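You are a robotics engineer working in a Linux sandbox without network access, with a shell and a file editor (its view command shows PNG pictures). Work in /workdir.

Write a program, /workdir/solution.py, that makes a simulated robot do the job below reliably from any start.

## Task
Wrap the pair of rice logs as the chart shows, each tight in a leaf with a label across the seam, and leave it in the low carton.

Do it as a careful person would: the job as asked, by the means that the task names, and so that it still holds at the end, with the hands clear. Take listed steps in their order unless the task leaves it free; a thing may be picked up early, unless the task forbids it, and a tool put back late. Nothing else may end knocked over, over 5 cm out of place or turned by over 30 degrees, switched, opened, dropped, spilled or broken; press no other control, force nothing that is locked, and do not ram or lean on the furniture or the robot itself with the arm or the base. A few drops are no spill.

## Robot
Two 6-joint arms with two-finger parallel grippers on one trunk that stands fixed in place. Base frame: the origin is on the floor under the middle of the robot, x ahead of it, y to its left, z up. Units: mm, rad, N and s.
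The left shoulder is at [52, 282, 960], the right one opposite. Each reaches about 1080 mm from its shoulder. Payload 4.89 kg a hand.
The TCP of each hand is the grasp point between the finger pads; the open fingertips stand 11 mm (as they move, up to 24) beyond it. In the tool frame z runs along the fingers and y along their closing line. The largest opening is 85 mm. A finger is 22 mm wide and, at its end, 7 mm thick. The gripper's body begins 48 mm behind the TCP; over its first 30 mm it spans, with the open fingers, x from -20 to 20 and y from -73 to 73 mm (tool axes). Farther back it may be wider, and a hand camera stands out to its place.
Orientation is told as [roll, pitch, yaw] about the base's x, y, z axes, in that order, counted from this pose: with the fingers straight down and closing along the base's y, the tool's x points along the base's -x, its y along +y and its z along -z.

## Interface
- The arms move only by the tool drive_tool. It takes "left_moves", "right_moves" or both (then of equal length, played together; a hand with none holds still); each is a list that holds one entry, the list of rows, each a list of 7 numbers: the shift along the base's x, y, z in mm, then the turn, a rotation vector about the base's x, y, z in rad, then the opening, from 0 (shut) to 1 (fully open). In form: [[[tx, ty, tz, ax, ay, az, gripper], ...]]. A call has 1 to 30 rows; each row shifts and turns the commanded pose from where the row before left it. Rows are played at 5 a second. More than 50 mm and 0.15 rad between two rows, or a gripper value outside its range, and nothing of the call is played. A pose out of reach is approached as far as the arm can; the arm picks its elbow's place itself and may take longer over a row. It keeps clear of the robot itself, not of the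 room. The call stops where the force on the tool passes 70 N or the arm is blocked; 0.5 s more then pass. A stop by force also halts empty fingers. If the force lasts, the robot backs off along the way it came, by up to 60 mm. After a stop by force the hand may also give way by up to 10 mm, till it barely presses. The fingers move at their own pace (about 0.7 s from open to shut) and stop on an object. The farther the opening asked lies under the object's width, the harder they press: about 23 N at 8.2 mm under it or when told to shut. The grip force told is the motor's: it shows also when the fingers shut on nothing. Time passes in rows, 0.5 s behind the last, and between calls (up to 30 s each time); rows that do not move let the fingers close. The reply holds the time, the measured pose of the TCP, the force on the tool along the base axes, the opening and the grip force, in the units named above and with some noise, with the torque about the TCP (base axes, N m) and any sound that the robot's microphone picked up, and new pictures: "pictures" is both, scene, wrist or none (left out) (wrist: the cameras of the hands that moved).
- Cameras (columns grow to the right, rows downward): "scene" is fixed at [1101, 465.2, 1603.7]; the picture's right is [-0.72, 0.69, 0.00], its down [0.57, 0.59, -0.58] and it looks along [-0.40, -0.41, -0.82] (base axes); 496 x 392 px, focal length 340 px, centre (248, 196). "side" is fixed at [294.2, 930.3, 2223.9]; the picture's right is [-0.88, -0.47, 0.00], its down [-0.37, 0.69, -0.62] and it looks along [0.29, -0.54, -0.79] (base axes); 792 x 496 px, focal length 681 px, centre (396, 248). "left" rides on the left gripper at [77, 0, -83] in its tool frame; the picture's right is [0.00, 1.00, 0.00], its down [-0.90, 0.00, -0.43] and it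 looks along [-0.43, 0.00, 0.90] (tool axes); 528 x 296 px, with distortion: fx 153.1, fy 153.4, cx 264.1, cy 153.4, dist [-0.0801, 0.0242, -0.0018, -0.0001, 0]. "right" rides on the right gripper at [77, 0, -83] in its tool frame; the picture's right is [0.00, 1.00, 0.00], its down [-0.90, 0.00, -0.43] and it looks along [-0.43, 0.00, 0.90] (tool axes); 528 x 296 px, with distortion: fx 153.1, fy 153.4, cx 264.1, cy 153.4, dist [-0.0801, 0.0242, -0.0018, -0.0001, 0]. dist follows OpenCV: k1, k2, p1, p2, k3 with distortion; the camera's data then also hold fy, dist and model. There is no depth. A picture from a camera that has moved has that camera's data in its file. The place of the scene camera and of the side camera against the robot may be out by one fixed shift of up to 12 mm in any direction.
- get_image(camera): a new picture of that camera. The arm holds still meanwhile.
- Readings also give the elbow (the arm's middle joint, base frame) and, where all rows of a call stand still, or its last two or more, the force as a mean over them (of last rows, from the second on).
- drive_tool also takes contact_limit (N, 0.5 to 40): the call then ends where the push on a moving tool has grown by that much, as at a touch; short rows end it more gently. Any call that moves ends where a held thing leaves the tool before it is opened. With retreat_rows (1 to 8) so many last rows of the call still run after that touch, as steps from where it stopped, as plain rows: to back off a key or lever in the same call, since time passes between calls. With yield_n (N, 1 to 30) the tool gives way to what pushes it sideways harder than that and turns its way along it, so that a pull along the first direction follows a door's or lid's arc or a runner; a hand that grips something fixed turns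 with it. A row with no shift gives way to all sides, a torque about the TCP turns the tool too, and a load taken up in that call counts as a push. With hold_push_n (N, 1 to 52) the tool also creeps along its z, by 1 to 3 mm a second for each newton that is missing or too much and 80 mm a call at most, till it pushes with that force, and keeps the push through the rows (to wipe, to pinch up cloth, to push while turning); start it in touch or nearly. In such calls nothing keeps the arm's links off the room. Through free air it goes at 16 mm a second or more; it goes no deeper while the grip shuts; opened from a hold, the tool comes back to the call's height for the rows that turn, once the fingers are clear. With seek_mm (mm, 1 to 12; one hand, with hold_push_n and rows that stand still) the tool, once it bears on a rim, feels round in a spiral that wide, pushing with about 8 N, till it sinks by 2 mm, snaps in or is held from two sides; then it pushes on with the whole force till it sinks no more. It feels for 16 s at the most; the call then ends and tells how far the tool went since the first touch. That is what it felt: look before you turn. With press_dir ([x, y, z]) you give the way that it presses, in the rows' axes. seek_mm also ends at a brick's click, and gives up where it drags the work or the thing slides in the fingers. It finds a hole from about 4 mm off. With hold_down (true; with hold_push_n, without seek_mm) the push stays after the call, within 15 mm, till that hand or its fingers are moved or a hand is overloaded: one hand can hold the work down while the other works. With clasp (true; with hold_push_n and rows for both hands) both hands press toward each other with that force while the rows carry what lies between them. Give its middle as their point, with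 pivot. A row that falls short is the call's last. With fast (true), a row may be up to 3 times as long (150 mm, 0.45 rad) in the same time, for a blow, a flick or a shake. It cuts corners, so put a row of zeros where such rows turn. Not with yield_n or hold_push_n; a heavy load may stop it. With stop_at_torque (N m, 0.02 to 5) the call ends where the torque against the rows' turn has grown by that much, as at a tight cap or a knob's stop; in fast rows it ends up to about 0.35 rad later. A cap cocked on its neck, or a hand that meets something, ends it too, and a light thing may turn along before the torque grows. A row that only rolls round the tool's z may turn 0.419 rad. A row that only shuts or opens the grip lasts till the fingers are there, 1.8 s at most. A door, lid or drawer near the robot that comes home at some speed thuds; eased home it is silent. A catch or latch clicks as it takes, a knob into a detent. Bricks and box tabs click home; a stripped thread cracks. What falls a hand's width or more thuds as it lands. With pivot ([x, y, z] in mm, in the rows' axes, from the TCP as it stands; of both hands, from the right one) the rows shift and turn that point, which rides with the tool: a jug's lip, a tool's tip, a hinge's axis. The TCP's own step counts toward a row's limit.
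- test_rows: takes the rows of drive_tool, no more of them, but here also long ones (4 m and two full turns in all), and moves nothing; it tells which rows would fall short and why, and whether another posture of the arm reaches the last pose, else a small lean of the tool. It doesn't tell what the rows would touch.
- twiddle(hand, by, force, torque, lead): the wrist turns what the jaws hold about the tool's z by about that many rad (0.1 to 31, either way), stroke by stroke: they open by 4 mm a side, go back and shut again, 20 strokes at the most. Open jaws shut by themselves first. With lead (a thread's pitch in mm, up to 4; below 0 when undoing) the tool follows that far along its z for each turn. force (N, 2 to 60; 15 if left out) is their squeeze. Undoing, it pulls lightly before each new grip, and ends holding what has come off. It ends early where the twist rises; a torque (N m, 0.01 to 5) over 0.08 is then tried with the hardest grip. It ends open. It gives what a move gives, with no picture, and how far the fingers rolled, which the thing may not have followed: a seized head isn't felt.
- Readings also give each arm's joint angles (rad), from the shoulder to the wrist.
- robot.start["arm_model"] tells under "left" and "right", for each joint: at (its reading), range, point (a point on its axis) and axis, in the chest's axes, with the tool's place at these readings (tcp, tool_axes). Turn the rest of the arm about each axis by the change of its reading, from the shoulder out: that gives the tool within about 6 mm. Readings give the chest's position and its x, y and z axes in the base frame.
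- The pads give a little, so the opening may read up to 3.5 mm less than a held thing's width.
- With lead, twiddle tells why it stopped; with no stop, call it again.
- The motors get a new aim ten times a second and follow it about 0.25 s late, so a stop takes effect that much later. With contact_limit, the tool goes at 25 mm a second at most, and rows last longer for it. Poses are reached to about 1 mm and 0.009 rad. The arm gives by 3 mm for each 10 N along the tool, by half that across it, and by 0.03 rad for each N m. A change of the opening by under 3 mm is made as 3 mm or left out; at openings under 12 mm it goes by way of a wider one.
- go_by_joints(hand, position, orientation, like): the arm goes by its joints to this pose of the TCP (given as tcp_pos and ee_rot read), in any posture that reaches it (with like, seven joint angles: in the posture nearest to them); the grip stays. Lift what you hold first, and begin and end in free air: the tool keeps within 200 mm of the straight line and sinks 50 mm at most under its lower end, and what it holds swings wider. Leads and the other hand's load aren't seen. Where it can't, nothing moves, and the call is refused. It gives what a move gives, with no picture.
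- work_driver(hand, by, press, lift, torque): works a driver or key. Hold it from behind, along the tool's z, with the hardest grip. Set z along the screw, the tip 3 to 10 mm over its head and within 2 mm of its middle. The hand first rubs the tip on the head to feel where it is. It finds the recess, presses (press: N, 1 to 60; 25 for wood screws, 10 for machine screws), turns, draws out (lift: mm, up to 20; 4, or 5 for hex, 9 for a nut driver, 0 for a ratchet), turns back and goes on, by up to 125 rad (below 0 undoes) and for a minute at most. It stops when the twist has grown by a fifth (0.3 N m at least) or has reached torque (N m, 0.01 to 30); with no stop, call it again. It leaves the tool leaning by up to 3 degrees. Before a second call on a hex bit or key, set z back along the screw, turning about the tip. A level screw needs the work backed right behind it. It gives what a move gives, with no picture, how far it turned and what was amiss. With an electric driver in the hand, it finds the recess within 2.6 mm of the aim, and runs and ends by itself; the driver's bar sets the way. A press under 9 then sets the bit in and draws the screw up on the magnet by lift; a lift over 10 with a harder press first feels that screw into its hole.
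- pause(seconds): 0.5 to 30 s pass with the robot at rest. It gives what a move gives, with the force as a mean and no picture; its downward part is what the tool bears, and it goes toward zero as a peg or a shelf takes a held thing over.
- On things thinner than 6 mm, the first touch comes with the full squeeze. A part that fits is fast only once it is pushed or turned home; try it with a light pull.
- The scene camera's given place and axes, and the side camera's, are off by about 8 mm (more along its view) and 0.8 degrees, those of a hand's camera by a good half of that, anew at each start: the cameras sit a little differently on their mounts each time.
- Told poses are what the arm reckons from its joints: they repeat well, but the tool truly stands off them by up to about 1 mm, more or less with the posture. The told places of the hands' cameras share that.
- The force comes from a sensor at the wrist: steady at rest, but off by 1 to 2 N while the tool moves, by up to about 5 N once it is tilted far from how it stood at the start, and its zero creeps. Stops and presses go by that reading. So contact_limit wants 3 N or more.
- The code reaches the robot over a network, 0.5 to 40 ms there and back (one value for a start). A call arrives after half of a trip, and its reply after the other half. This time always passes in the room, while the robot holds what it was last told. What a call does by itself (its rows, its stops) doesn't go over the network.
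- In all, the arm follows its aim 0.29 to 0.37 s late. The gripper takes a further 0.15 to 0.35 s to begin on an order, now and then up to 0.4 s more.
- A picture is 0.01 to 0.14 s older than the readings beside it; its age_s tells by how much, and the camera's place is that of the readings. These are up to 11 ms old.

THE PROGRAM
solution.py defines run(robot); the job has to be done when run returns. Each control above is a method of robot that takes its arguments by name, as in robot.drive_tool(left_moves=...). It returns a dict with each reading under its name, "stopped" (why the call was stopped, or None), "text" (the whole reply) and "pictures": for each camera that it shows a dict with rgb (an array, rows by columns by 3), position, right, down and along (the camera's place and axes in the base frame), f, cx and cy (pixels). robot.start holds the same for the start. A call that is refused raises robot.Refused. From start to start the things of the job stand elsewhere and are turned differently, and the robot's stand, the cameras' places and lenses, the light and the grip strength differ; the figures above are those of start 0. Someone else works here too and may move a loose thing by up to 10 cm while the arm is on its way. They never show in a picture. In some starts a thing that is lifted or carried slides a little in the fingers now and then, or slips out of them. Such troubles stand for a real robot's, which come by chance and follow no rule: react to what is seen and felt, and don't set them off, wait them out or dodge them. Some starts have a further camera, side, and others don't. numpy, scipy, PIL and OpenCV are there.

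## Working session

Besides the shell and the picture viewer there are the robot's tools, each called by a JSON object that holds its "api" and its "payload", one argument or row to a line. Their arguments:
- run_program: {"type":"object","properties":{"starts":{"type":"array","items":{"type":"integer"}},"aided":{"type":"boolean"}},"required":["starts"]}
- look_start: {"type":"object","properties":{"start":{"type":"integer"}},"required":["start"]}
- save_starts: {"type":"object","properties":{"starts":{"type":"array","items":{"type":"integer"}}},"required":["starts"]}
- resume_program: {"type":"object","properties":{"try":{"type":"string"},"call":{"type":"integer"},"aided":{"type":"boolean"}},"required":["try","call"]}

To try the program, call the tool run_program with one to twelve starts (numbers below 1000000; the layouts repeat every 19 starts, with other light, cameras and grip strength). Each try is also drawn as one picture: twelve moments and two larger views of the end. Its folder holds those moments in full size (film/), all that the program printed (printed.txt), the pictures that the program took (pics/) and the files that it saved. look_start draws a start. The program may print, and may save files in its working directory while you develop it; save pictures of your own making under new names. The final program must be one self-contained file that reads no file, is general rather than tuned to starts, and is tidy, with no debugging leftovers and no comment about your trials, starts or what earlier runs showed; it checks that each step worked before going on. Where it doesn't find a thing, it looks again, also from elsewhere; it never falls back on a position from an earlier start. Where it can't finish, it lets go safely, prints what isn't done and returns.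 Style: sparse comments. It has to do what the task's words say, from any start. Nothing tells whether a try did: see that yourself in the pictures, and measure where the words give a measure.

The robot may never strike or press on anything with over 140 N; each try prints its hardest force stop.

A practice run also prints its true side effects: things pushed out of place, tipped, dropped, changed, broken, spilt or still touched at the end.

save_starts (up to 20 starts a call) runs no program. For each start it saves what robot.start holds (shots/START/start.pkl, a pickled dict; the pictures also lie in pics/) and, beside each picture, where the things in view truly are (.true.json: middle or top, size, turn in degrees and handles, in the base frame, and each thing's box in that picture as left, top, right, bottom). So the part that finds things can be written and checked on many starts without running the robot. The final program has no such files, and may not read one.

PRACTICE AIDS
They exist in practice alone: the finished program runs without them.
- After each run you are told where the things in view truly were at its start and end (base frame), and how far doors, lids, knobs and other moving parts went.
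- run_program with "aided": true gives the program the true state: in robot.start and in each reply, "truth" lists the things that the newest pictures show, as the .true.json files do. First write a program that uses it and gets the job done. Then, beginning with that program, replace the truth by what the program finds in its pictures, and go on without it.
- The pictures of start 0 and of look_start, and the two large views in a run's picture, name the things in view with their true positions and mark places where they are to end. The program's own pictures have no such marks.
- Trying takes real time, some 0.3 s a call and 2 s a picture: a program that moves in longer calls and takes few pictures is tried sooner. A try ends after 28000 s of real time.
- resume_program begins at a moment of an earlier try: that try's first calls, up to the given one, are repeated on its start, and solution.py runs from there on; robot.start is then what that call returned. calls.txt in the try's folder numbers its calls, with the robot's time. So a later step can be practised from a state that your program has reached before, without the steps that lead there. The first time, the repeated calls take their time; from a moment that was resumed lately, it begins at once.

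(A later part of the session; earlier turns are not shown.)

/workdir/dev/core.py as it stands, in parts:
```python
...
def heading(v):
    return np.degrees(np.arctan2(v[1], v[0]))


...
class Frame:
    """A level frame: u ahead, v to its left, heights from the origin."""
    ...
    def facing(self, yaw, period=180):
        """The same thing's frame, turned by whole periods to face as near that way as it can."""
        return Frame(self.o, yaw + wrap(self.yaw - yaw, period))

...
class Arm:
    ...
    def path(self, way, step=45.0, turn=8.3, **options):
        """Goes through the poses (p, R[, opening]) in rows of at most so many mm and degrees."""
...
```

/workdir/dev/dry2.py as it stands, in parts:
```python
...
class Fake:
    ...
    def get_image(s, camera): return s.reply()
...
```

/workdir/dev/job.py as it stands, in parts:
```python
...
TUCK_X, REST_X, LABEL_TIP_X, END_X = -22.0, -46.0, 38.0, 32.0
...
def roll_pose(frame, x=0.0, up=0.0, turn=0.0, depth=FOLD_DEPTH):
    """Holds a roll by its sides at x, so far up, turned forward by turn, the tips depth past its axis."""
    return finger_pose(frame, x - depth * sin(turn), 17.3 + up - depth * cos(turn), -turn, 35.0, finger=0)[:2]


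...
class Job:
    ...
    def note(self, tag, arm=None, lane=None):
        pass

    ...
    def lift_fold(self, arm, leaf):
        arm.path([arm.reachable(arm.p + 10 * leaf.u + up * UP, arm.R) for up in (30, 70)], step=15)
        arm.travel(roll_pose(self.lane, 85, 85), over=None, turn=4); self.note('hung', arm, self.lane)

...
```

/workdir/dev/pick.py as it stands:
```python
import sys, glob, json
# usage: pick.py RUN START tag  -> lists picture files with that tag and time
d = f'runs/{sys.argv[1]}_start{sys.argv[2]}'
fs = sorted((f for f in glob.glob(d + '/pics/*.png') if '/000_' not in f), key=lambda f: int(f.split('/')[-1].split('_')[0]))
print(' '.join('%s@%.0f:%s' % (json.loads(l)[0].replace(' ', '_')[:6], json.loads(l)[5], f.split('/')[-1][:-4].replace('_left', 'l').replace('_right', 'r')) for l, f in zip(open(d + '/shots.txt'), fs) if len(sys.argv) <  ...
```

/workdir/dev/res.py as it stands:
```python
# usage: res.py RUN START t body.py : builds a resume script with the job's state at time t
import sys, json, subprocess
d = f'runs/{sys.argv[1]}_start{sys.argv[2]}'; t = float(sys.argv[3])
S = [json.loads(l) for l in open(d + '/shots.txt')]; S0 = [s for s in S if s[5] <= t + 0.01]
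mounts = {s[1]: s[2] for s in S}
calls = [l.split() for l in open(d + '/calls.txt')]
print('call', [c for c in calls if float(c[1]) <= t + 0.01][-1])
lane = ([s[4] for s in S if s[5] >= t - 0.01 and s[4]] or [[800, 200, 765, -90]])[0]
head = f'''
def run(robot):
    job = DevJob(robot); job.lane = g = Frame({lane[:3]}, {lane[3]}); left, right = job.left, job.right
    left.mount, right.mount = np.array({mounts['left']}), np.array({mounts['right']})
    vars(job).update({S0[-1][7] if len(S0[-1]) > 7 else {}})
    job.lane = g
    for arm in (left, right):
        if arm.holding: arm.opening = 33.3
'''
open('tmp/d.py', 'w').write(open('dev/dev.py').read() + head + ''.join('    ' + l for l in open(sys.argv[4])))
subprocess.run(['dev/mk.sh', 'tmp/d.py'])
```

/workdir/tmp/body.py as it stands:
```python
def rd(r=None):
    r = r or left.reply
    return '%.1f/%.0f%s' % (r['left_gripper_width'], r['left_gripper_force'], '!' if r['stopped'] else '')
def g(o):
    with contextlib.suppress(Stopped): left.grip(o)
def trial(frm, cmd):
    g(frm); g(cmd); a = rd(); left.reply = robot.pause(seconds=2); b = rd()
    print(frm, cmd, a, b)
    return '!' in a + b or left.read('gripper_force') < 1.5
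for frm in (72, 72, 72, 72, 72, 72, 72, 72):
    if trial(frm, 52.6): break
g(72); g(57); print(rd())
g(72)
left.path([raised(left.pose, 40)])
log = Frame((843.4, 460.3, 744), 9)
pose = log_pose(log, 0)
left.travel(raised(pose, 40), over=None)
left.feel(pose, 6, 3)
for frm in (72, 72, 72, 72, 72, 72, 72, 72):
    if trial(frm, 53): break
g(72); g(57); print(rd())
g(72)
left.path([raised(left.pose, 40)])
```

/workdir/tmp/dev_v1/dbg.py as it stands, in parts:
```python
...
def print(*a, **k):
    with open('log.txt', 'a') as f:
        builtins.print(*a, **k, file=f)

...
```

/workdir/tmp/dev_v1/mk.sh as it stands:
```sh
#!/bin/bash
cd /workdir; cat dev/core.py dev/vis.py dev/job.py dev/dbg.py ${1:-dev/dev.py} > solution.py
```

```bash
cd /workdir && cat dev/vis.py
```

```text
# ---------------------------------------------------------------- seeing

LEAF_LENGTH, LEAF_WIDTH = 165.0, 70.0
LOG_LENGTH, LOG_WIDTH = 58.0, 33.0
TRAY_Z, CARTON_Z = 744.0, 744.0
CARTON = (170.0, 140.0, 40.0)

# Linear mixes of red, green and blue that fall off at a thing's edge.
LEAFY, RICY, BLUISH, BROWNISH = (-1, 1, -0.2), (1, 0, 0), (-1, 0, 0.8), (0.8, 0, -1)


class Shot:
    """A hand camera's picture, balanced so that the table is white."""

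    def __init__(self, arm, picture):
        self.arm = arm
        self.position = np.array(picture['position'], float)
        self.axes = Rot.from_matrix(np.column_stack([picture[k] for k in ('right', 'down', 'along')])).as_matrix()
        self.focal = np.array([picture['f'], picture.get('fy', picture['f'])])
        self.centre = np.array([picture['cx'], picture['cy']]) + PIXEL
        self.dist = np.array(picture.get('dist', np.zeros(5)), float)
        rgb = picture['rgb'].astype(np.float32)
        pale = rgb[rgb.min(2) > 0.72 * rgb.max(2)]
        self.rgb = rgb / np.median(pale[pale[:, 1] >= np.percentile(pale[:, 1], 70)], 0)

    def camera(self, mount=None):
        mount = self.arm.mount if mount is None else mount
        return self.position + self.axes @ mount[:3], self.axes @ Rot.from_rotvec(mount[3:], degrees=True).as_matrix()

    def project(self, points, mount=None):
        eye, axes = self.camera(mount)
        c = (points - eye) @ axes
        x, y = np.moveaxis(np.clip(c[..., :2] / np.maximum(c[..., 2:], 1e-3), -4, 4), -1, 0)
        k1, k2, p1, p2, k3 = self.dist
        r2 = x * x + y * y
        gain = 1 + r2 * (k1 + r2 * (k2 + r2 * k3))
        bent = (x * gain + 2 * p1 * x * y + p2 * (r2 + 2 * x * x), y * gain + 2 * p2 * x * y + p1 * (r2 + 2 * y * y))
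        return np.stack(bent, -1) * self.focal + self.centre

    def sample(self, pixels):
        """Colours at a two-dimensional array of pixels; NaN outside the picture."""
        return cv2.remap(self.rgb, pixels.astype(np.float32), None, cv2.INTER_LINEAR, borderValue=(np.nan,) * 3)

    def colours(self, points):
        return self.sample(self.project(points))

    def plan(self, frame, a, b, h=0.0):
        """The colours on a level plane at one cell a millimetre, indexed [a, b], and the cells' places."""
        cells = np.stack(np.meshgrid(np.arange(*a), np.arange(*b), [h], indexing='ij'), -1)[:, :, 0]
        return self.colours(frame.world(cells)), cells


def shares(rgb):
    return np.moveaxis(rgb / (rgb.sum(-1, keepdims=True) + 0.05), -1, 0)


def is_green(rgb):
    r, g, b = shares(rgb)
    return (g - r > 0.035) & (g - b > 0.035)


def is_blue(rgb):
    r, g, b = shares(rgb)
    return (b - r > 0.15) & (b > g)


def is_brown(rgb):
    r, g, b = shares(rgb)
    return (r - b > 0.14) & (r - g > 0.04) & (g > b)


def is_label(rgb):
    r, g, b = shares(rgb)
    return (g - r < 0.015) & (np.abs(r - b) < 0.055) & (rgb[..., 2] > 0.33)


def patches(mask, cells, least, gap=3):
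    """The cells of each connected patch of at least so many cells, largest first."""
    kernel = np.ones((gap, gap), np.uint8)
    mask = cv2.morphologyEx(cv2.morphologyEx(mask.astype(np.uint8), cv2.MORPH_CLOSE, kernel), cv2.MORPH_OPEN, kernel)
    _, ids, stats, _ = cv2.connectedComponentsWithStats(mask)
    order = 1 + np.argsort(-stats[1:, cv2.CC_STAT_AREA])
    return [cells[ids == i] for i in order if stats[i, cv2.CC_STAT_AREA] >= least]


def rectangle(patch):
    """Middle, heading of the long side, length and width."""
    middle, (length, width), yaw = cv2.minAreaRect(patch[:, :2].astype(np.float32))
    if width > length:
        length, width, yaw = width, length, yaw + 90
    return np.array(middle), wrap(yaw, 180), length, width


def box(length, width, *heights):
    return np.array([(a * length / 2, b * width / 2, h) for h in heights for a in (-1, 1) for b in (-1, 1)])


def silhouette(shot, frame, corners):
    """The edges of a convex body's outline, in its own frame, with the inside on their left as the camera sees it."""
    eye, axes = shot.camera()
    c = (frame.world(corners) - eye) @ axes
    ring = corners[cv2.convexHull((c[:, :2] / c[:, 2:] * 1000).astype(np.float32), returnPoints=False)[::-1, 0]]
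    return list(zip(ring, np.roll(ring, -1, 0)))


def search(shot, guess, marks, score, reach, turns):
    """The frame near the guess at whose marks the colours score best, and that score."""
    for step in (4, 1):
        shifts = np.stack(np.meshgrid(*[np.arange(-reach, reach + 1, step)] * 2, [0]), -1).reshape(-1, 3) @ guess.axes.T
        tries = []
        for turn in range(-turns, turns + 1, step):
            turned = guess.moved(0, 0, turn)
            scores = score(shot.colours(turned.world(marks(turned)) + shifts[:, None]))
            tries.append((scores.max() - abs(turn) * 1e-4, Frame(guess.o + shifts[scores.argmax()], turned.yaw)))
        best, guess = max(tries, key=lambda pair: pair[0])
        reach = turns = 4
    return guess, best


def edge_points(shot, frame, edges, mix, span):
    """For points along the edges: the points, the nearby pixels where the mix falls off most, the normals."""
    points, ahead = [], []
    for start, end in edges:
        length = np.linalg.norm(end - start)
        for t in np.arange(2.0, length - 1.9, 2.5):
            points.append(start + (end - start) * t / length)
            ahead.append(start + (end - start) * (t + 1) / length)
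    points = np.array(points)
    pixels = shot.project(frame.world(points))
    along = shot.project(frame.world(ahead)) - pixels
    normals = along[:, ::-1] * (-1, 1) / (np.linalg.norm(along, axis=1, keepdims=True) + 1e-9)
    offsets = np.arange(-span - 1.5, span + 1.6, 0.25)
    rgb = shot.sample(pixels[:, None] + offsets[:, None] * normals[:, None])
    profile = np.nan_to_num(rgb) @ np.array(mix, float)
    fall = profile[:, :-8] - profile[:, 8:]
    peak = fall.max(1, keepdims=True)
    near = np.abs(np.arange(fall.shape[1]) - fall.argmax(1)[:, None]) <= 6
    weight = np.maximum(fall - 0.5 * peak, 0) * near + 1e-9
    found = pixels + normals * (weight @ offsets[4:-4] / weight.sum(1))[:, None]
    good = np.isfinite(rgb).all((1, 2)) & (peak[:, 0] > 0.05)
    return points[good], found[good], normals[good], len(points)


def align(shots, frames, outline, mix, spans=(6, 3, 2), calibrate=False):
    """Fits the frames, and if asked the camera's mount, to the edges. Also tells the share of edge that fits."""
    arm = shots[0].arm
    for span in spans:
        seen = [(shot, i, *edge_points(shot, frame, outline(shot, frame), mix, span))
                for shot in shots for i, frame in enumerate(frames)]
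        count = 3 * len(frames)

        def misses(x):
            mount = x[count + 1:] if calibrate else None
            moved = [frame.moved(*x[3 * i:3 * i + 3]) for i, frame in enumerate(frames)]
            out = [((shot.project(moved[i].world(points), mount) - found) * normals).sum(1) + x[count]
                   for shot, i, points, found, normals, _ in seen]
            return np.concatenate(out + [x[:count] / 20, x[count:count + 1], x[count + 1:] / MOUNT_SPREAD[:len(x) - count - 1]])

        x = np.r_[np.zeros(count + 1), arm.mount if calibrate else []]
        x = least_squares(misses, x, loss='cauchy', f_scale=span / 4).x
        fitting = np.sum(np.abs(misses(x)[:-len(x)]) < 1.2) / sum(s[-1] for s in seen)
        frames = [frame.moved(*x[3 * i:3 * i + 3]) for i, frame in enumerate(frames)]
        if calibrate:
            arm.mount = x[count + 1:]
    align.grow = x[count]
    return frames, fitting


MOUNT_SPREAD = np.array([8.0, 8.0, 8.0, 1.0, 1.0, 1.0])
PIXEL = -0.5
ON_BOARD = Frame((0, 0, BOARD_Z), 0)


def leaf_outline(shot, frame):
    return silhouette(shot, frame, box(LEAF_LENGTH, LEAF_WIDTH, 0.5))


def spot_leaves(shot, logs=()):
    """Open leaves, each by its middle, from left to right. Logs or glare may hide parts of them."""
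    rgb, cells = shot.plan(ON_BOARD, (600, 1050), (-350, 500))
    green, leaves = is_green(rgb), []
    hidden = [(np.abs(log.local(cells)[..., :2]) < (40, 15)).all(-1) for log in logs if abs(log.o[2] - BOARD_Z) < 5]
    for mask, gap in ((np.any([green, *hidden], 0), 5), (green, 5), (green, 25)):
        for patch in patches(mask, np.dstack([cells, green]), 5500, gap):
            middle, yaw, length, width = rectangle(patch[patch[:, 3] > 0])
            leaf = Frame((*middle, BOARD_Z), yaw)
            if abs(length - LEAF_LENGTH) < 30 and abs(width - LEAF_WIDTH) < 15 and all(leaf.distance(other) > 40 for other in leaves):
                leaves.append(leaf)
    return sorted(leaves, key=lambda leaf: -leaf.o[1])


def is_rice(rgb):
    r, g, b = shares(rgb)
    return (r - b > 0.018) & (g - b > 0.012) & (np.abs(r - g) < 0.03) & (rgb[..., 0] > 0.3)


def prism(radius, length, height, sides=16):
    """A roll that lies across its frame, its axis at the given height."""
    turns = np.arange(0.5, sides) * 360 / sides
    return np.array([(radius * sin(t), b, height + radius * cos(t)) for t in turns for b in (-length / 2, length / 2)])


def log_outline(shot, frame):
    return silhouette(shot, frame, prism(17.3, LOG_LENGTH - 4, LOG_WIDTH / 2, 8))


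def spot_logs(shot, frame, a, b):
    """Bare logs within bounds in the frame, each by a frame on its support whose u runs across it."""
    rgb, cells = shot.plan(frame, a, b, LOG_WIDTH / 2 + 2)
    logs = []
    for patch in patches(is_rice(cv2.GaussianBlur(rgb, (0, 0), 1.2)), cells, 650, 5):
        middle, _, length, width = rectangle(patch)
        if 38 < length < 90 and 18 < width < 55:
            yaw = heading(np.linalg.eigh(np.cov(patch[:, :2].T))[1][:, 0])
            logs.append(Frame(frame.at(*middle), wrap(frame.yaw + yaw, 180)))
        elif 2600 < len(patch) < 7000 and length < 140:
            logs.append(one_of_two(shot, Frame(frame.at(*middle), 0)))
    return [log for log in logs if stands_out(shot, log)]


def one_of_two(shot, guess):
    """One of two logs that lie close together."""
    def marks(frame):
        return np.vstack([spread(silhouette(shot, frame, prism(17 + grow, LOG_LENGTH - 4 + 2 * grow, LOG_WIDTH / 2, 8)), 40)
                          for grow in (-4, 4)])

    def score(rgb):
        pale = ~(is_blue(rgb) | is_green(rgb) | is_brown(rgb))
        return 2 * pale[:, :40].mean(1) - pale[:, 40:].mean(1)

    return search(shot, guess, marks, score, 36, 88)[0]


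def stands_out(shot, log):
    """Whether the log is pale on something coloured, or else clearly yellower than the bare table round it."""
    inside, around = shot.colours(log.world([spread(silhouette(shot, log, prism(radius, length, LOG_WIDTH / 2, 8)), 40)
                                             for radius, length in ((8, 34), (25, LOG_LENGTH + 16))]))
    if np.mean(is_blue(around) | is_green(around) | is_brown(around)) > 0.5:
        return is_rice(inside).mean() > 0.5
    yellow = [np.median(shares(rgb)[1] - shares(rgb)[2]) for rgb in (inside, around)]
    return is_rice(inside).mean() > 0.75 and is_rice(around).mean() < 0.15 and yellow[0] > yellow[1] + 0.02
def on_board(board, points, margin=0.0):
    return (np.abs(board.local(points)[..., :2]) < np.array(BOARD) / 2 - margin).all(-1)


def supported(shot, board, thing):
    """Slides a log or roll along the line of sight until it lies on the board, or else as low as the tray."""
    eye, middle = shot.camera()[0], thing.at(0, 0, ROLL_RADIUS)
    for z in (BOARD_Z, TRAY_Z):
        place = eye + (middle - eye) * (z + ROLL_RADIUS - eye[2]) / (middle[2] - eye[2]) - ROLL_RADIUS * UP
        if on_board(board, place):
            break
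    return Frame(place, thing.yaw)


def spot_board(shot, guess):
    (board,), fitting = align([shot], [guess], lambda shot, frame: silhouette(shot, frame, box(*BOARD, 0, TABLE_Z - BOARD_Z)),
                              BROWNISH, (12, 6, 3, 2))
    spot_board.fit = fitting
    return board if fitting > 0.5 else None


def carton_outline(shot, frame):
    return silhouette(shot, frame, box(*CARTON[:2], 0, CARTON[2]))


def spot_carton(shot, board):
    """The carton, by a frame on the table whose u runs along it."""
    rgb, cells = shot.plan(Frame((0, 0, TABLE_Z), 0), (560, 1000), (-560, 200), CARTON[2] - 5)
    for patch in patches(is_brown(rgb) & ~on_board(board, cells, -15), cells, 14000, 9):
        middle, yaw, length, width = rectangle(patch)
        if abs(length - CARTON[0]) < 35 and abs(width - CARTON[1]) < 35:
            fits = [align([shot], [Frame((*middle, TABLE_Z), yaw + turn)], carton_outline, BROWNISH, (9, 5, 2))
                    for turn in (0, 90)]
            (carton,), fitting = max(fits, key=lambda fit: fit[1])
            spot_carton.fit = [f[1] for f in fits]
            if fitting > 0.5:
                return carton


BOARD = (180.0, 270.0)
LABEL_LENGTH, LABEL_WIDTH = 62.0, 28.0
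LABEL_SLOPE, LABEL_TOP, LABEL_PLACES = 52.7, 858.0 - TABLE_Z, (27.0, -27.0)
PLATE_EDGE, PLATE_HALF = 40.5, 64.0


def on_plate(s, b):
    """A point so far down the labels' slope, in the holder's frame, whose origin is under the labels' tops."""
    return np.array([s * cos(LABEL_SLOPE), b, LABEL_TOP - s * sin(LABEL_SLOPE)])


def holder_outline(places):
    ring = [(75, PLATE_HALF), (PLATE_EDGE, PLATE_HALF)]
    for b in places:
        near, far = b + LABEL_WIDTH / 2, b - LABEL_WIDTH / 2
        ring += [(PLATE_EDGE, near), (LABEL_LENGTH, near), (LABEL_LENGTH, far), (PLATE_EDGE, far)]
    ring = [on_plate(*p) for p in ring + [(PLATE_EDGE, -PLATE_HALF), (75, -PLATE_HALF)]]
    return lambda shot, frame: list(zip(ring, ring[1:]))


def spot_blue(shot):
    """The label holder's rough place, from its dark blue."""
    rgb, cells = shot.plan(Frame((0, 0, TABLE_Z), 0), (720, 1250), (-600, 150), 45)
    found = patches(is_blue(rgb) & (rgb[..., 1] < 0.56 * rgb[..., 2]), cells, 3000, 7)
    return Frame((*found[0].mean(0)[:2], TABLE_Z), 70).moved(-69, -35) if found else None


def spot_holder(shot, guess):
    """The holder's frame and the places on it that still have a label."""
    blue = [on_plate(s, b) for s in (45, 56, 71) for b in (-58, -48, -7, 7, 48, 58)]
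    blue += [on_plate(71, b) for b in (-27, 27)] + [(a, 55, 10) for a in (70, 105, 140)] + [(143, 25, 10)]
    clear = [on_plate(s, b) for s in (20, 35) for b in (-58, -48, -7, 7, 48, 58)] + [on_plate(48, -71)]
    clear += [(a, 78, 5) for a in (90, 115, 140)] + [(168, b, 5) for b in (-20, 20, 50)]
    feet = np.array([[on_plate(s, b + off) for s in (46, 56) for off in (-9, 0, 9)] for b in LABEL_PLACES])

    def score(hits):
        bare = hits[:, -12:].reshape(-1, 2, 6).sum(2)
        body = hits[:, :len(blue)].sum(1) - hits[:, len(blue):-12].sum(1)
        return body - bare.min(1) - np.minimum(bare.max(1), 7 - bare.max(1))

    marks = np.vstack([blue, clear, *feet])
    holder, _ = search(shot, guess, lambda frame: marks, lambda rgb: score(is_blue(rgb)), 48, 48)
    places = [b for b, n in zip(LABEL_PLACES, is_blue(shot.colours(holder.world(feet))).sum(1)) if n < 3]
    (holder,), fitting = align([shot], [holder], holder_outline(places), BLUISH, (4, 3, 2))
    return (holder, places) if fitting > 0.55 and places else None


ROLL_RADIUS, LABEL_ARC = 18.2, 186.0


def rear_outline(shot, frame, grow=0.0):
    """A roll's outline without its front, where the leaf's tail may lie."""
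    edges = silhouette(shot, frame, prism(ROLL_RADIUS + grow, LEAF_WIDTH + 2 * grow, 17.8))
    return [(p, q) for p, q in edges if p[0] + q[0] < 1.2 * ROLL_RADIUS]


def roll_outline(shot, frame):
    return silhouette(shot, frame, prism(ROLL_RADIUS + 0.3, LEAF_WIDTH, 17.8))


def spread(edges, count):
    """So many points, evenly along the edges."""
    starts, ends = np.array(edges).swapaxes(0, 1)
    lengths = np.linalg.norm(ends - starts, axis=1)
    along = (np.arange(count) + 0.5) / count * lengths.sum()
    i = np.searchsorted(lengths.cumsum(), along)
    return ends[i] + (starts - ends)[i] * ((lengths.cumsum()[i] - along) / lengths[i])[:, None]


def spot_roll(shot, guess, reach=28, turns=16):
    """The roll near the guess, by a frame on its support whose u runs across it."""
    def marks(frame):
        return np.vstack([spread(rear_outline(shot, frame, grow), 30) for grow in (-3.5, 3.5)])

    def score(rgb):
        green = is_green(rgb)
        return green[:, :30].mean(1) - green[:, 30:].mean(1)

    roll, best = search(shot, guess, marks, score, reach, turns)
    outline = rear_outline if tail_of(shot, roll) > 21 else roll_outline
    (roll,), fitting = align([shot], [roll], outline, LEAFY, (5, 3, 2))
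    spot_roll.fit = best, fitting
    return roll if best > 0.55 and best + fitting > 1.0 else None


def spot_loose_roll(shot, board, packed):
    """A roll anywhere in view, other than the packed ones."""
    rgb, cells = shot.plan(ON_BOARD, (520, 975), (-560, 650), 8)
    green = is_green(rgb)
    for other in packed:
        green &= (np.abs(other.local(ON_BOARD.world(cells))[..., :2]) > (27, 48)).any(-1)
    for patch in patches(green, cells, 400, 5):
        if rectangle(patch)[2] < 115:
            guess = supported(shot, board, Frame((*patch.mean(0)[:2], BOARD_Z - 10), -90))
            roll = spot_roll(shot, guess, 32, 88)
            if roll and all(roll.distance(other) > 32 for other in packed):
                return roll


def tail_of(shot, roll):
    """How far the leaf reaches ahead of the roll's middle."""
    rgb = shot.plan(roll, (12, 90), (-29, -17))[0]
    return 12 + np.argmax(np.r_[0, np.cumsum(np.mean(rgb[..., 1] > rgb[..., 0], 1) - 0.5)])


def label_turn(shot, roll):
    """How many degrees the label's middle has gone past the roll's top; 180 if no label shows."""
    a, _, h = roll.local(shot.camera()[0])
    turns = np.arange(-57, 58, 3) + round(heading((h - ROLL_RADIUS, a)))
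    ring = [[(ROLL_RADIUS * sin(t), b, ROLL_RADIUS * (1 + cos(t))) for b in (-27, -23, 23, 27, *range(-8, 9, 2))] for t in turns]
    blue = shot.colours(roll.world(ring))[..., 2]
    pale = np.median(blue[:, 4:], 1) > 1.6 * np.median(blue[:, :4], 1)
    label, leaf = turns[pale], turns[~pale]
    if len(label) < 3:
        return 180
    if len(leaf) < 3:
        return 0
    return label.max() - LABEL_ARC / 2 if leaf.mean() > label.mean() else label.min() + LABEL_ARC / 2


def label_outline(shot, frame):
    ring = np.array([(25, 14, 1.5), (0, 14, 0.3), (0, -14, 0.3), (25, -14, 1.5)], float)
    return list(zip(ring, ring[1:]))


def spot_label(shot, guess):
    """The free end of the label that lies on the board near the guess."""
    marks = np.array([(a, b, 0.5) for a in (3, 12, 22) for b in (-11, 0, 11)]
                     + [(-3, b, 0) for b in (-10, 0, 10)] + [(a, b, 0) for a in (3, 12, 22) for b in (-17, 17)])

    def score(rgb):
        pale = is_label(rgb)
        return pale[:, :9].mean(1) - pale[:, 9:].mean(1)

    label, best = search(shot, guess, lambda frame: marks, score, 16, 20)
    (label,), fitting = align([shot], [label], label_outline, (0, 0, 1), (4, 3, 2))
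    spot_label.fit = best, fitting
    return label if best > 0.7 and fitting > 0.5 else None


def arch_of(shot, fold):
    """How high the leaf stands over the folded log, from its rim on the side away from the camera."""
    rim = [[(a, LEAF_WIDTH / 2, LOG_WIDTH + h) for a in (-4, 0, 4)] for h in np.arange(-6, 18, 0.5)]
    return np.argmax(np.r_[0, np.cumsum(is_green(shot.colours(fold.world(rim))).any(1) - 0.5)]) / 2 - 6
```

```bash
cd /workdir && head -40 runs/049_start349/printed.txt && python3 dev/pick.py 049 349 60 200 && cat dev/mont.py
```

```text
leaf_w@66:054l arch@85:065l roll@108:077l roll@117:085l roll@127:093l roll@138:101l roll@149:110l roll@159:118l roll@172:127l roll@182:135l roll@192:143l log@197:150l roll@200:152l
import sys, cv2, glob, numpy as np
# usage: mont.py out scale cols files...
out, sc, cols = sys.argv[1], float(sys.argv[2]), int(sys.argv[3])
ims=[]
for f in sys.argv[4:]:
    crop=None
    if ':' in f:
        f,c=f.split(':'); crop=list(map(int,c.split(',')))
    im=cv2.imread(f)
    if crop: im=im[crop[1]:crop[3],crop[0]:crop[2]]
    im=cv2.resize(im,None,fx=sc,fy=sc,interpolation=cv2.INTER_CUBIC)
    cv2.putText(im,'/'.join(f.split('/')[-3::2]),(4,14),0,0.45,(0,0,255),1)
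    ims.append(im)
h=max(i.shape[0] for i in ims); w=max(i.shape[1] for i in ims)
ims=[cv2.copyMakeBorder(i,0,h-i.shape[0]+2,0,w-i.shape[1]+2,0) for i in ims]
while len(ims)%cols: ims.append(np.zeros_like(ims[0]))
cv2.imwrite(out,np.vstack([np.hstack(ims[i:i+cols]) for i in range(0,len(ims),cols)]))
```

```bash
cd /workdir && ls runs/049_start349 && sed -n 1,45p runs/049_start349/printed.txt; P=runs/049_start349/pics; python3 dev/mont.py tmp/m.png 2 3 $P/065_left.png:130,40,400,260 $P/077_left.png:130,40,400,260 $P/085_left.png:130,40,400,260 $P/093_left.png:130,40,400,260 $P/101_left.png:130,40,400,260 $P/110_left.png:130,40,400,260
```

```text
calls.txt
film
film.png
log.txt
pics
printed.txt
shots.txt
solution.py
trace.txt
```

View /workdir/tmp/m.png

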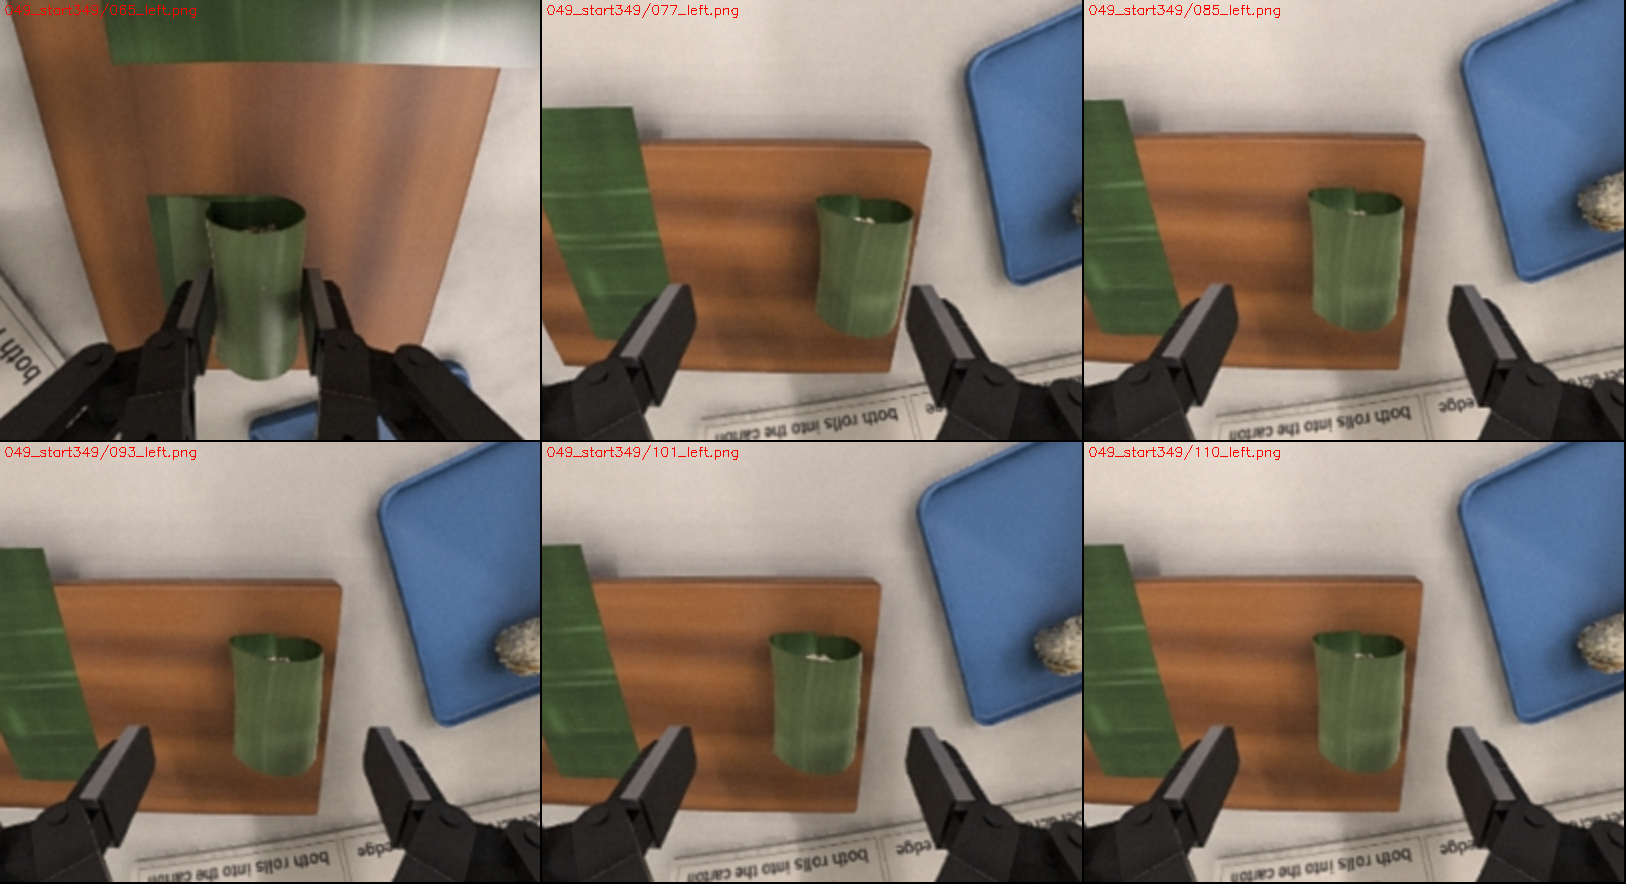

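```bash
cd /workdir && sed -n 1,30p runs/049_start349/log.txt; python3 - <<'E'
import json
for l in open('runs/049_start349/trace.txt'):
    r=json.loads(l)
    if 80<r[2]<120: print(r[0],r[1][0],r[2],r[3],r[4],r[5],r[6],r[7],r[8],r[9])
E
cat dev/dbg.py; sed -n 60,80p runs/049_start349/calls.txt | cut -c1-100
```

```text
cal 1.00
board [-0.2  0.2  0. ] -0.1 fit 0.86
cal 0.99
log t58 Fz0 w55.2 g9
bed fit 0.94
bed [28.5  3.1] 0.6
spare [(10, 'left'), (-78, 'right')]
lane [-28.  68.] -97 left
hung t80 Fz-1 w41.2 g0
fold t85 Fz4 w35.6 g16
arch 2.0
hung t93 Fz-1 w35.6 g16
hung t98 Fz0 w35.1 g14
drawn t102 Fz6 w36.0 g17
roll [-33.2   3.6] yaw -0.1 tail 28 turn 180 fit 1.00 1.00
A stroke failed: stopped in row 8 (left hand): the force on the tool changed by as much as was asked; the commanded pose now lies on the row's line, as far along as the tool got
roll [-33.9   3.1] yaw 0.2 tail 31 turn 180 fit 1.00 1.00
take t122 Fz13 w34.9 g7
A stroke failed: a finger stands on the roll
roll [-35.    3.4] yaw -0.2 tail 30 turn 180 fit 1.00 0.96
take t133 Fz12 w34.9 g7
A stroke failed: a finger stands on the roll
roll [-35.2   3.6] yaw 0.1 tail 30 turn 180 fit 1.00 0.98
take t144 Fz13 w34.9 g8
A stroke failed: a finger stands on the roll
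roll [-36.2   3.4] yaw 0.4 tail 30 turn 180 fit 1.00 1.00
take t154 Fz9 w35.6 g12
A stroke failed: a finger stands on the roll
roll [-37.4   3.6] yaw 0.1 tail 28 turn 180 fit 1.00 1.00
take t165 Fz4 w36.4 g19
left fold 80.5 [816.9, 189.8, 802.5] [-0.1, -0.2, -0.6] [0.1, 0.0, -0.1] [4.5, 0.0, -1.2] 41.2 0.0 None
left fold 83.4 [834.1, 187.6, 802.1] [1.5, 0.3, 1.4] [0.1, -0.1, -0.3] [2.7, -0.4, 3.4] 37.7 2.7 None
left grip 85.3 [834.1, 187.6, 802.1] [0.7, 0.6, 1.5] [-0.0, -0.0, -0.3] [-1.0, 0.0, 4.3] 35.6 16.0 None
left lift_fold 87.2 [844.0, 186.3, 872.1] [0.7, 0.2, -0.1] [0.1, -0.2, -0.3] [-1.0, -0.1, -0.5] 35.6 16.2 None
left travel 92.7 [796.4, 115.4, 887.7] [0.2, -1.1, -0.4] [-0.2, -0.2, -0.1] [-0.1, 0.5, -0.8] 35.6 16.0 None
left tuck 98.2 [804.4, 180.9, 805.9] [0.7, 0.6, -0.2] [0.2, 0.3, 0.0] [3.6, -1.3, 0.3] 35.1 14.2 None
left tuck 100.6 [806.0, 193.6, 798.3] [0.8, 0.3, 1.7] [0.3, -0.0, 0.1] [0.9, -0.6, 6.3] 36.0 16.8 None
left tuck 102.5 [807.9, 209.4, 798.3] [0.3, -2.1, 2.1] [-0.2, -0.1, 0.0] [2.0, -4.8, 6.0] 36.0 17.0 None
left grip 104.2 [807.9, 209.4, 798.3] [0.2, -2.2, 2.2] [-0.2, -0.1, 0.0] [3.0, -1.5, 0.4] 42.0 0.1 None
left tuck 106.6 [804.4, 180.6, 828.3] [-0.1, -0.0, -0.5] [-0.2, -0.1, 0.0] [2.8, -1.4, -0.5] 42.0 0.1 None
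left travel 108.5 [791.4, 197.7, 847.7] [-0.1, -0.4, -0.6] [0.2, -0.3, 0.0] [-1.3, 0.0, -0.2] 85.3 0.1 None
left travel 110.3 [817.3, 256.2, 831.7] [-0.8, 0.3, 0.2] [-0.2, 0.1, 0.0] [-1.8, 0.9, -0.1] 46.3 0.1 None
left feel 112.8 [815.4, 240.5, 799.3] [0.9, 0.4, 2.7] [-0.2, 0.1, 0.0] [-1.6, 0.6, 2.2] 46.3 1.8 stopped in row 8 (left hand): the force on the tool changed by as much as was asked; the commanded pose now lies on the row's line, as far along as the tool got
left grip 114.3 [816.3, 240.9, 802.0] [0.5, 0.2, 1.2] [0.0, -0.1, -0.0] [-2.4, -0.7, 4.9] 44.4 2.6 None
left release 115.4 [818.0, 254.1, 828.9] [0.0, 1.1, -0.8] [0.4, -0.2, -0.0] [-1.6, 1.3, 0.2] 43.5 0.0 None
left travel 117.1 [799.0, 222.9, 847.7] [0.0, 1.2, -0.5] [0.1, -0.1, 0.1] [0.2, 0.4, 0.4] 85.3 0.1 None
left travel 118.8 [816.9, 257.0, 831.7] [0.4, 0.4, 0.5] [0.2, -0.1, -0.1] [-1.0, 1.5, -0.1] 46.3 0.1 None

import builtins
def print(*a, **k):
    with open('log.txt', 'a') as f:
        builtins.print(*a, **k, file=f)

def truth(r, name):
    return [t for t in r.get('truth', []) if name in t['name'] and 'centre' in t]
60 108.5 s drive_tool
61 108.5 s get_image
62 110.3 s drive_tool
63 112.8 s drive_tool
64 114.3 s drive_tool
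65 115.4 s drive_tool
66 117.1 s drive_tool
67 117.1 s get_image
68 118.8 s drive_tool
69 121.1 s drive_tool
70 122.5 s drive_tool
71 124.5 s drive_tool
72 125.7 s drive_tool
73 127.4 s drive_tool
74 127.4 s get_image
75 129.1 s drive_tool
76 131.4 s drive_tool
77 132.9 s drive_tool
78 134.6 s drive_tool
79 135.8 s drive_tool
80 137.5 s drive_tool
```

```bash
cd /workdir && cat > tmp/b.py <<'E'
arm = left
def side(tag):
    for cam in ('side',):
        try:
            r = robot.get_image(camera=cam)
        except Exception as e:
            print('no side'); return
job.note('hung', arm, g)
leaf = Frame((0, 0, 0), heading(-arm.R[:, 1] * (1, 1, 0)))
print(leaf.yaw)
import numpy as np
leaf = leaf.facing(0)
job.lift_fold(arm, leaf)
def at(*where):
    return roll_pose(job.lane, *where)
for w in [(85, 70), (62, 63), (44, 56, 3), (27, 47, 16), (15, 39, 38), (7, 31, 56), (2, 23, 65), (1, 14, 62)]:
    arm.path([at(*w)], step=8, turn=5.7); print(w); job.note('hung', arm, g)
for w in [(0, 8, 54), (-3, 3.5, 46), (-6, -0.3, 37), (TUCK_X, -0.3, 37)]:
    arm.path([at(*w)], step=2); print(w); job.note('hung', arm, g)
E
python3 dev/res.py 049 349 85.3 tmp/b.py; grep -n " 85.3 " runs/049_start349/calls.txt
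```

```text
call ['52', '85.3', 's', 'get_image']
51:51 85.3 s drive_tool
52:52 85.3 s get_image
```

{"api": "resume_program", "payload": {
  "try": "049_start349",
  "call": 52,
  "aided": true
}}

```text
start 349: the program crashed; ended at 85 s after 0 calls; force stops 0; side effects: wr rice is still touched; wr leaf is still touched; picture: runs/050_start349/film.png
truly, at the start (base frame, mm): low carton top [764.0, -217.0, 744.0], turned -103.0 degrees; long banana leaf middle [805.0, 191.0, 765.0], its own corners [[892.0, 215.0, 765.0], [728.0, 237.0, 765.0], [719.0, 167.0, 765.0], [883.0, 146.0, 765.0]], 100% lying open; long banana leaf middle [790.0, 72.0, 765.0], its own corners [[876.0, 96.0, 765.0], [713.0, 118.0, 765.0], [703.0, 48.0, 765.0], [867.0, 27.0, 765.0]], 100% lying open; sticky rice log middle [735.0, 380.0, 760.0], turned 18.0 degrees; sticky rice log middle [802.0, 402.0, 760.0], turned 18.0 degrees; sticky label middle [891.0, -197.0, 834.0], its own corners [[868.0, -202.0, 858.0], [888.0, -221.0, 858.0], [913.0, -193.0, 809.0], [893.0, -174.0, 809.0]], 71% lying open; sticky label middle [931.0, -234.0, 834.0], its own corners [[908.0, -238.0, 858.0], [928.0, -257.0, 858.0], [953.0, -229.0, 809.0], [933.0, -211.0, 809.0]], 73% lying open; small blue tray middle [769.0, 391.0, 745.0], turned -72.0 degrees; low carton middle [764.0, -217.0, 760.0], turned -103.0 degrees; wrapping board middle [825.0, 128.0, 752.0], turned -97.0 degrees
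truly, at the end (base frame, mm): low carton top [764.0, -217.0, 744.0], turned -103.0 degrees; long banana leaf middle [846.0, 186.0, 777.0], its own corners [[888.0, 216.0, 765.0], [881.0, 217.0, 766.0], [869.0, 148.0, 766.0], [878.0, 146.0, 765.0]], 43% lying open; long banana leaf middle [790.0, 72.0, 765.0], its own corners [[876.0, 96.0, 765.0], [713.0, 118.0, 765.0], [703.0, 48.0, 765.0], [867.0, 27.0, 765.0]], 100% lying open; sticky rice log middle [835.0, 189.0, 783.0], turned -8.0 degrees; sticky rice log middle [802.0, 402.0, 760.0], turned 18.0 degrees; sticky label middle [891.0, -197.0, 834.0], its own corners [[868.0, -202.0, 858.0], [888.0, -221.0, 858.0], [913.0, -193.0, 809.0], [893.0, -174.0, 809.0]], 71% lying open; sticky label middle [931.0, -234.0, 834.0], its own corners [[908.0, -238.0, 858.0], [928.0, -257.0, 858.0], [953.0, -229.0, 809.0], [933.0, -211.0, 809.0]], 73% lying open; wrapping board middle [825.0, 128.0, 752.0], turned -97.0 degrees; small blue tray middle [769.0, 391.0, 745.0], turned -72.0 degrees; wrapping chart middle [1076.0, 281.0, 873.0], turned -83.0 degrees; low carton middle [764.0, -217.0, 760.0], turned -103.0 degrees; label holder middle [957.0, -165.0, 791.0], turned -42.0 degrees
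Traceback (most recent call last):
  File "solution.py", line 1357, in run
    left.mount, right.mount = np.array([2.4379133332729968, -0.5912948510274525, -1.5910843186960544, 0.26468825453703837, 0.2979580075738323, -0.14373966696578058]), np.array([-1.9246076849909317, 3.2204970196502023, -4.846179044538126, -0.23408164607235438, -0.1611935630664652, 0.1666132978709089])
                              ^^
UnboundLocalError: cannot access local variable 'np' where it is not associated with a value
```

```bash
cd /workdir && sed -i '/^import numpy/d' tmp/b.py && python3 dev/res.py 049 349 85.3 tmp/b.py && python3 -m py_compile solution.py
```

```text
call ['52', '85.3', 's', 'get_image']
```

{"api": "resume_program", "payload": {
  "try": "049_start349",
  "call": 52,
  "aided": true
}}

```text
start 349: the program ran to its end; ended at 109 s after 28 calls; force stops 0; side effects: wr rice is still touched; wr leaf is still touched; picture: runs/051_start349/film.png
truly, at the start (base frame, mm): low carton top [764.0, -217.0, 744.0], turned -103.0 degrees; long banana leaf middle [805.0, 191.0, 765.0], its own corners [[892.0, 215.0, 765.0], [728.0, 237.0, 765.0], [719.0, 167.0, 765.0], [883.0, 146.0, 765.0]], 100% lying open; long banana leaf middle [790.0, 72.0, 765.0], its own corners [[876.0, 96.0, 765.0], [713.0, 118.0, 765.0], [703.0, 48.0, 765.0], [867.0, 27.0, 765.0]], 100% lying open; sticky rice log middle [735.0, 380.0, 760.0], turned 18.0 degrees; sticky rice log middle [802.0, 402.0, 760.0], turned 18.0 degrees; sticky label middle [891.0, -197.0, 834.0], its own corners [[868.0, -202.0, 858.0], [888.0, -221.0, 858.0], [913.0, -193.0, 809.0], [893.0, -174.0, 809.0]], 71% lying open; sticky label middle [931.0, -234.0, 834.0], its own corners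 [[908.0, -238.0, 858.0], [928.0, -257.0, 858.0], [953.0, -229.0, 809.0], [933.0, -211.0, 809.0]], 73% lying open; small blue tray middle [769.0, 391.0, 745.0], turned -72.0 degrees; low carton middle [764.0, -217.0, 760.0], turned -103.0 degrees; wrapping board middle [825.0, 128.0, 752.0], turned -97.0 degrees
truly, at the end (base frame, mm): low carton top [764.0, -217.0, 744.0], turned -103.0 degrees; long banana leaf middle [810.0, 224.0, 778.0], its own corners [[846.0, 207.0, 765.0], [844.0, 225.0, 767.0], [774.0, 233.0, 766.0], [776.0, 213.0, 765.0]], 35% lying open; long banana leaf middle [790.0, 72.0, 765.0], its own corners [[876.0, 96.0, 765.0], [713.0, 118.0, 765.0], [703.0, 48.0, 765.0], [867.0, 27.0, 765.0]], 100% lying open; sticky rice log middle [810.0, 220.0, 783.0], turned -97.0 degrees; sticky rice log middle [802.0, 402.0, 760.0], turned 18.0 degrees; sticky label middle [891.0, -197.0, 834.0], its own corners [[868.0, -202.0, 858.0], [888.0, -221.0, 858.0], [913.0, -193.0, 809.0], [893.0, -174.0, 809.0]], 71% lying open; sticky label middle [931.0, -234.0, 834.0], its own corners [[908.0, -238.0, 858.0], [928.0, -257.0, 858.0], [953.0, -229.0, 809.0], [933.0, -211.0, 809.0]], 73% lying open; wrapping board middle [825.0, 128.0, 752.0], turned -97.0 degrees; small blue tray middle [769.0, 391.0, 745.0], turned -72.0 degrees; wrapping chart middle [1076.0, 281.0, 873.0], turned -83.0 degrees; low carton middle [764.0, -217.0, 760.0], turned -103.0 degrees; label holder middle [957.0, -165.0, 791.0], turned -42.0 degrees
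```

```bash
cd /workdir && cat runs/051_start349/log.txt && ls runs/051_start349/pics | head -30
```

```text
hung t85 Fz4 w35.6 g17 | in(-26/44 h1 b70) out(-26/45 h0 b78) top 36 log(7 29 h18) box 44
-7.665964839700708
hung t93 Fz-1 w35.6 g16 | in(110/120 h71 b0) out(47/53 h28 b2) top 119 log(86 1 h101) box 44
(85, 70)
hung t94 Fz0 w35.6 g16 | in(109/118 h58 b-1) out(43/49 h14 b2) top 105 log(84 1 h87) box 45
(62, 63)
hung t95 Fz-0 w35.6 g15 | in(86/96 h50 b-1) out(19/26 h8 b2) top 98 log(62 1 h80) box 44
(44, 56, 3)
hung t97 Fz-0 w35.6 g15 | in(66/76 h42 b-1) out(-1/6 h2 b2) top 91 log(44 1 h73) box 46
(27, 47, 16)
hung t98 Fz0 w35.6 g16 | in(42/51 h28 b-0) out(-3/3 h0 b3) top 82 log(27 1 h64) box 47
(15, 39, 38)
hung t99 Fz0 w36.0 g17 | in(15/22 h14 b-0) out(-3/2 h0 b3) top 75 log(15 1 h56) box 45
(7, 31, 56)
hung t101 Fz-0 w35.6 g15 | in(-6/-2 h8 b0) out(-5/-0 h0 b3) top 67 log(7 1 h47) box 39
(2, 23, 65)
hung t102 Fz0 w35.1 g14 | in(-19/-15 h4 b-1) out(-10/-8 h0 b3) top 59 log(1 0 h39) box 35
(1, 14, 62)
hung t103 Fz0 w35.1 g14 | in(-22/-20 h3 b-0) out(-11/-9 h0 b3) top 50 log(-0 1 h30) box 36
(0, 8, 54)
hung t104 Fz-0 w35.1 g15 | in(-20/-19 h1 b-0) out(-11/-8 h0 b3) top 44 log(-0 1 h24) box 40
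(-3, 3.5, 46)
hung t106 Fz0 w35.6 g15 | in(-20/-19 h1 b-1) out(-12/-8 h0 b3) top 39 log(-3 1 h19) box 43
(-6, -0.3, 37)
hung t107 Fz5 w35.6 g16 | in(-20/-19 h3 b-1) out(-12/-8 h0 b3) top 37 log(-6 1 h18) box 44
(-22.0, -0.3, 37)
hung t109 Fz6 w36.0 g17 | in(-30/-29 h2 b-1) out(-12/-9 h0 b3) top 37 log(-20 1 h18) box 45
067_left.json
067_left.png
068_left.json
068_left.png
072_left.json
072_left.png
074_left.json
074_left.png
076_left.json
076_left.png
078_left.json
078_left.png
081_left.json
081_left.png
083_left.json
083_left.png
085_left.json
085_left.png
087_left.json
087_left.png
090_left.json
090_left.png
092_left.json
092_left.png
094_left.json
094_left.png
096_left.json
096_left.png
099_left.json
099_left.png
```

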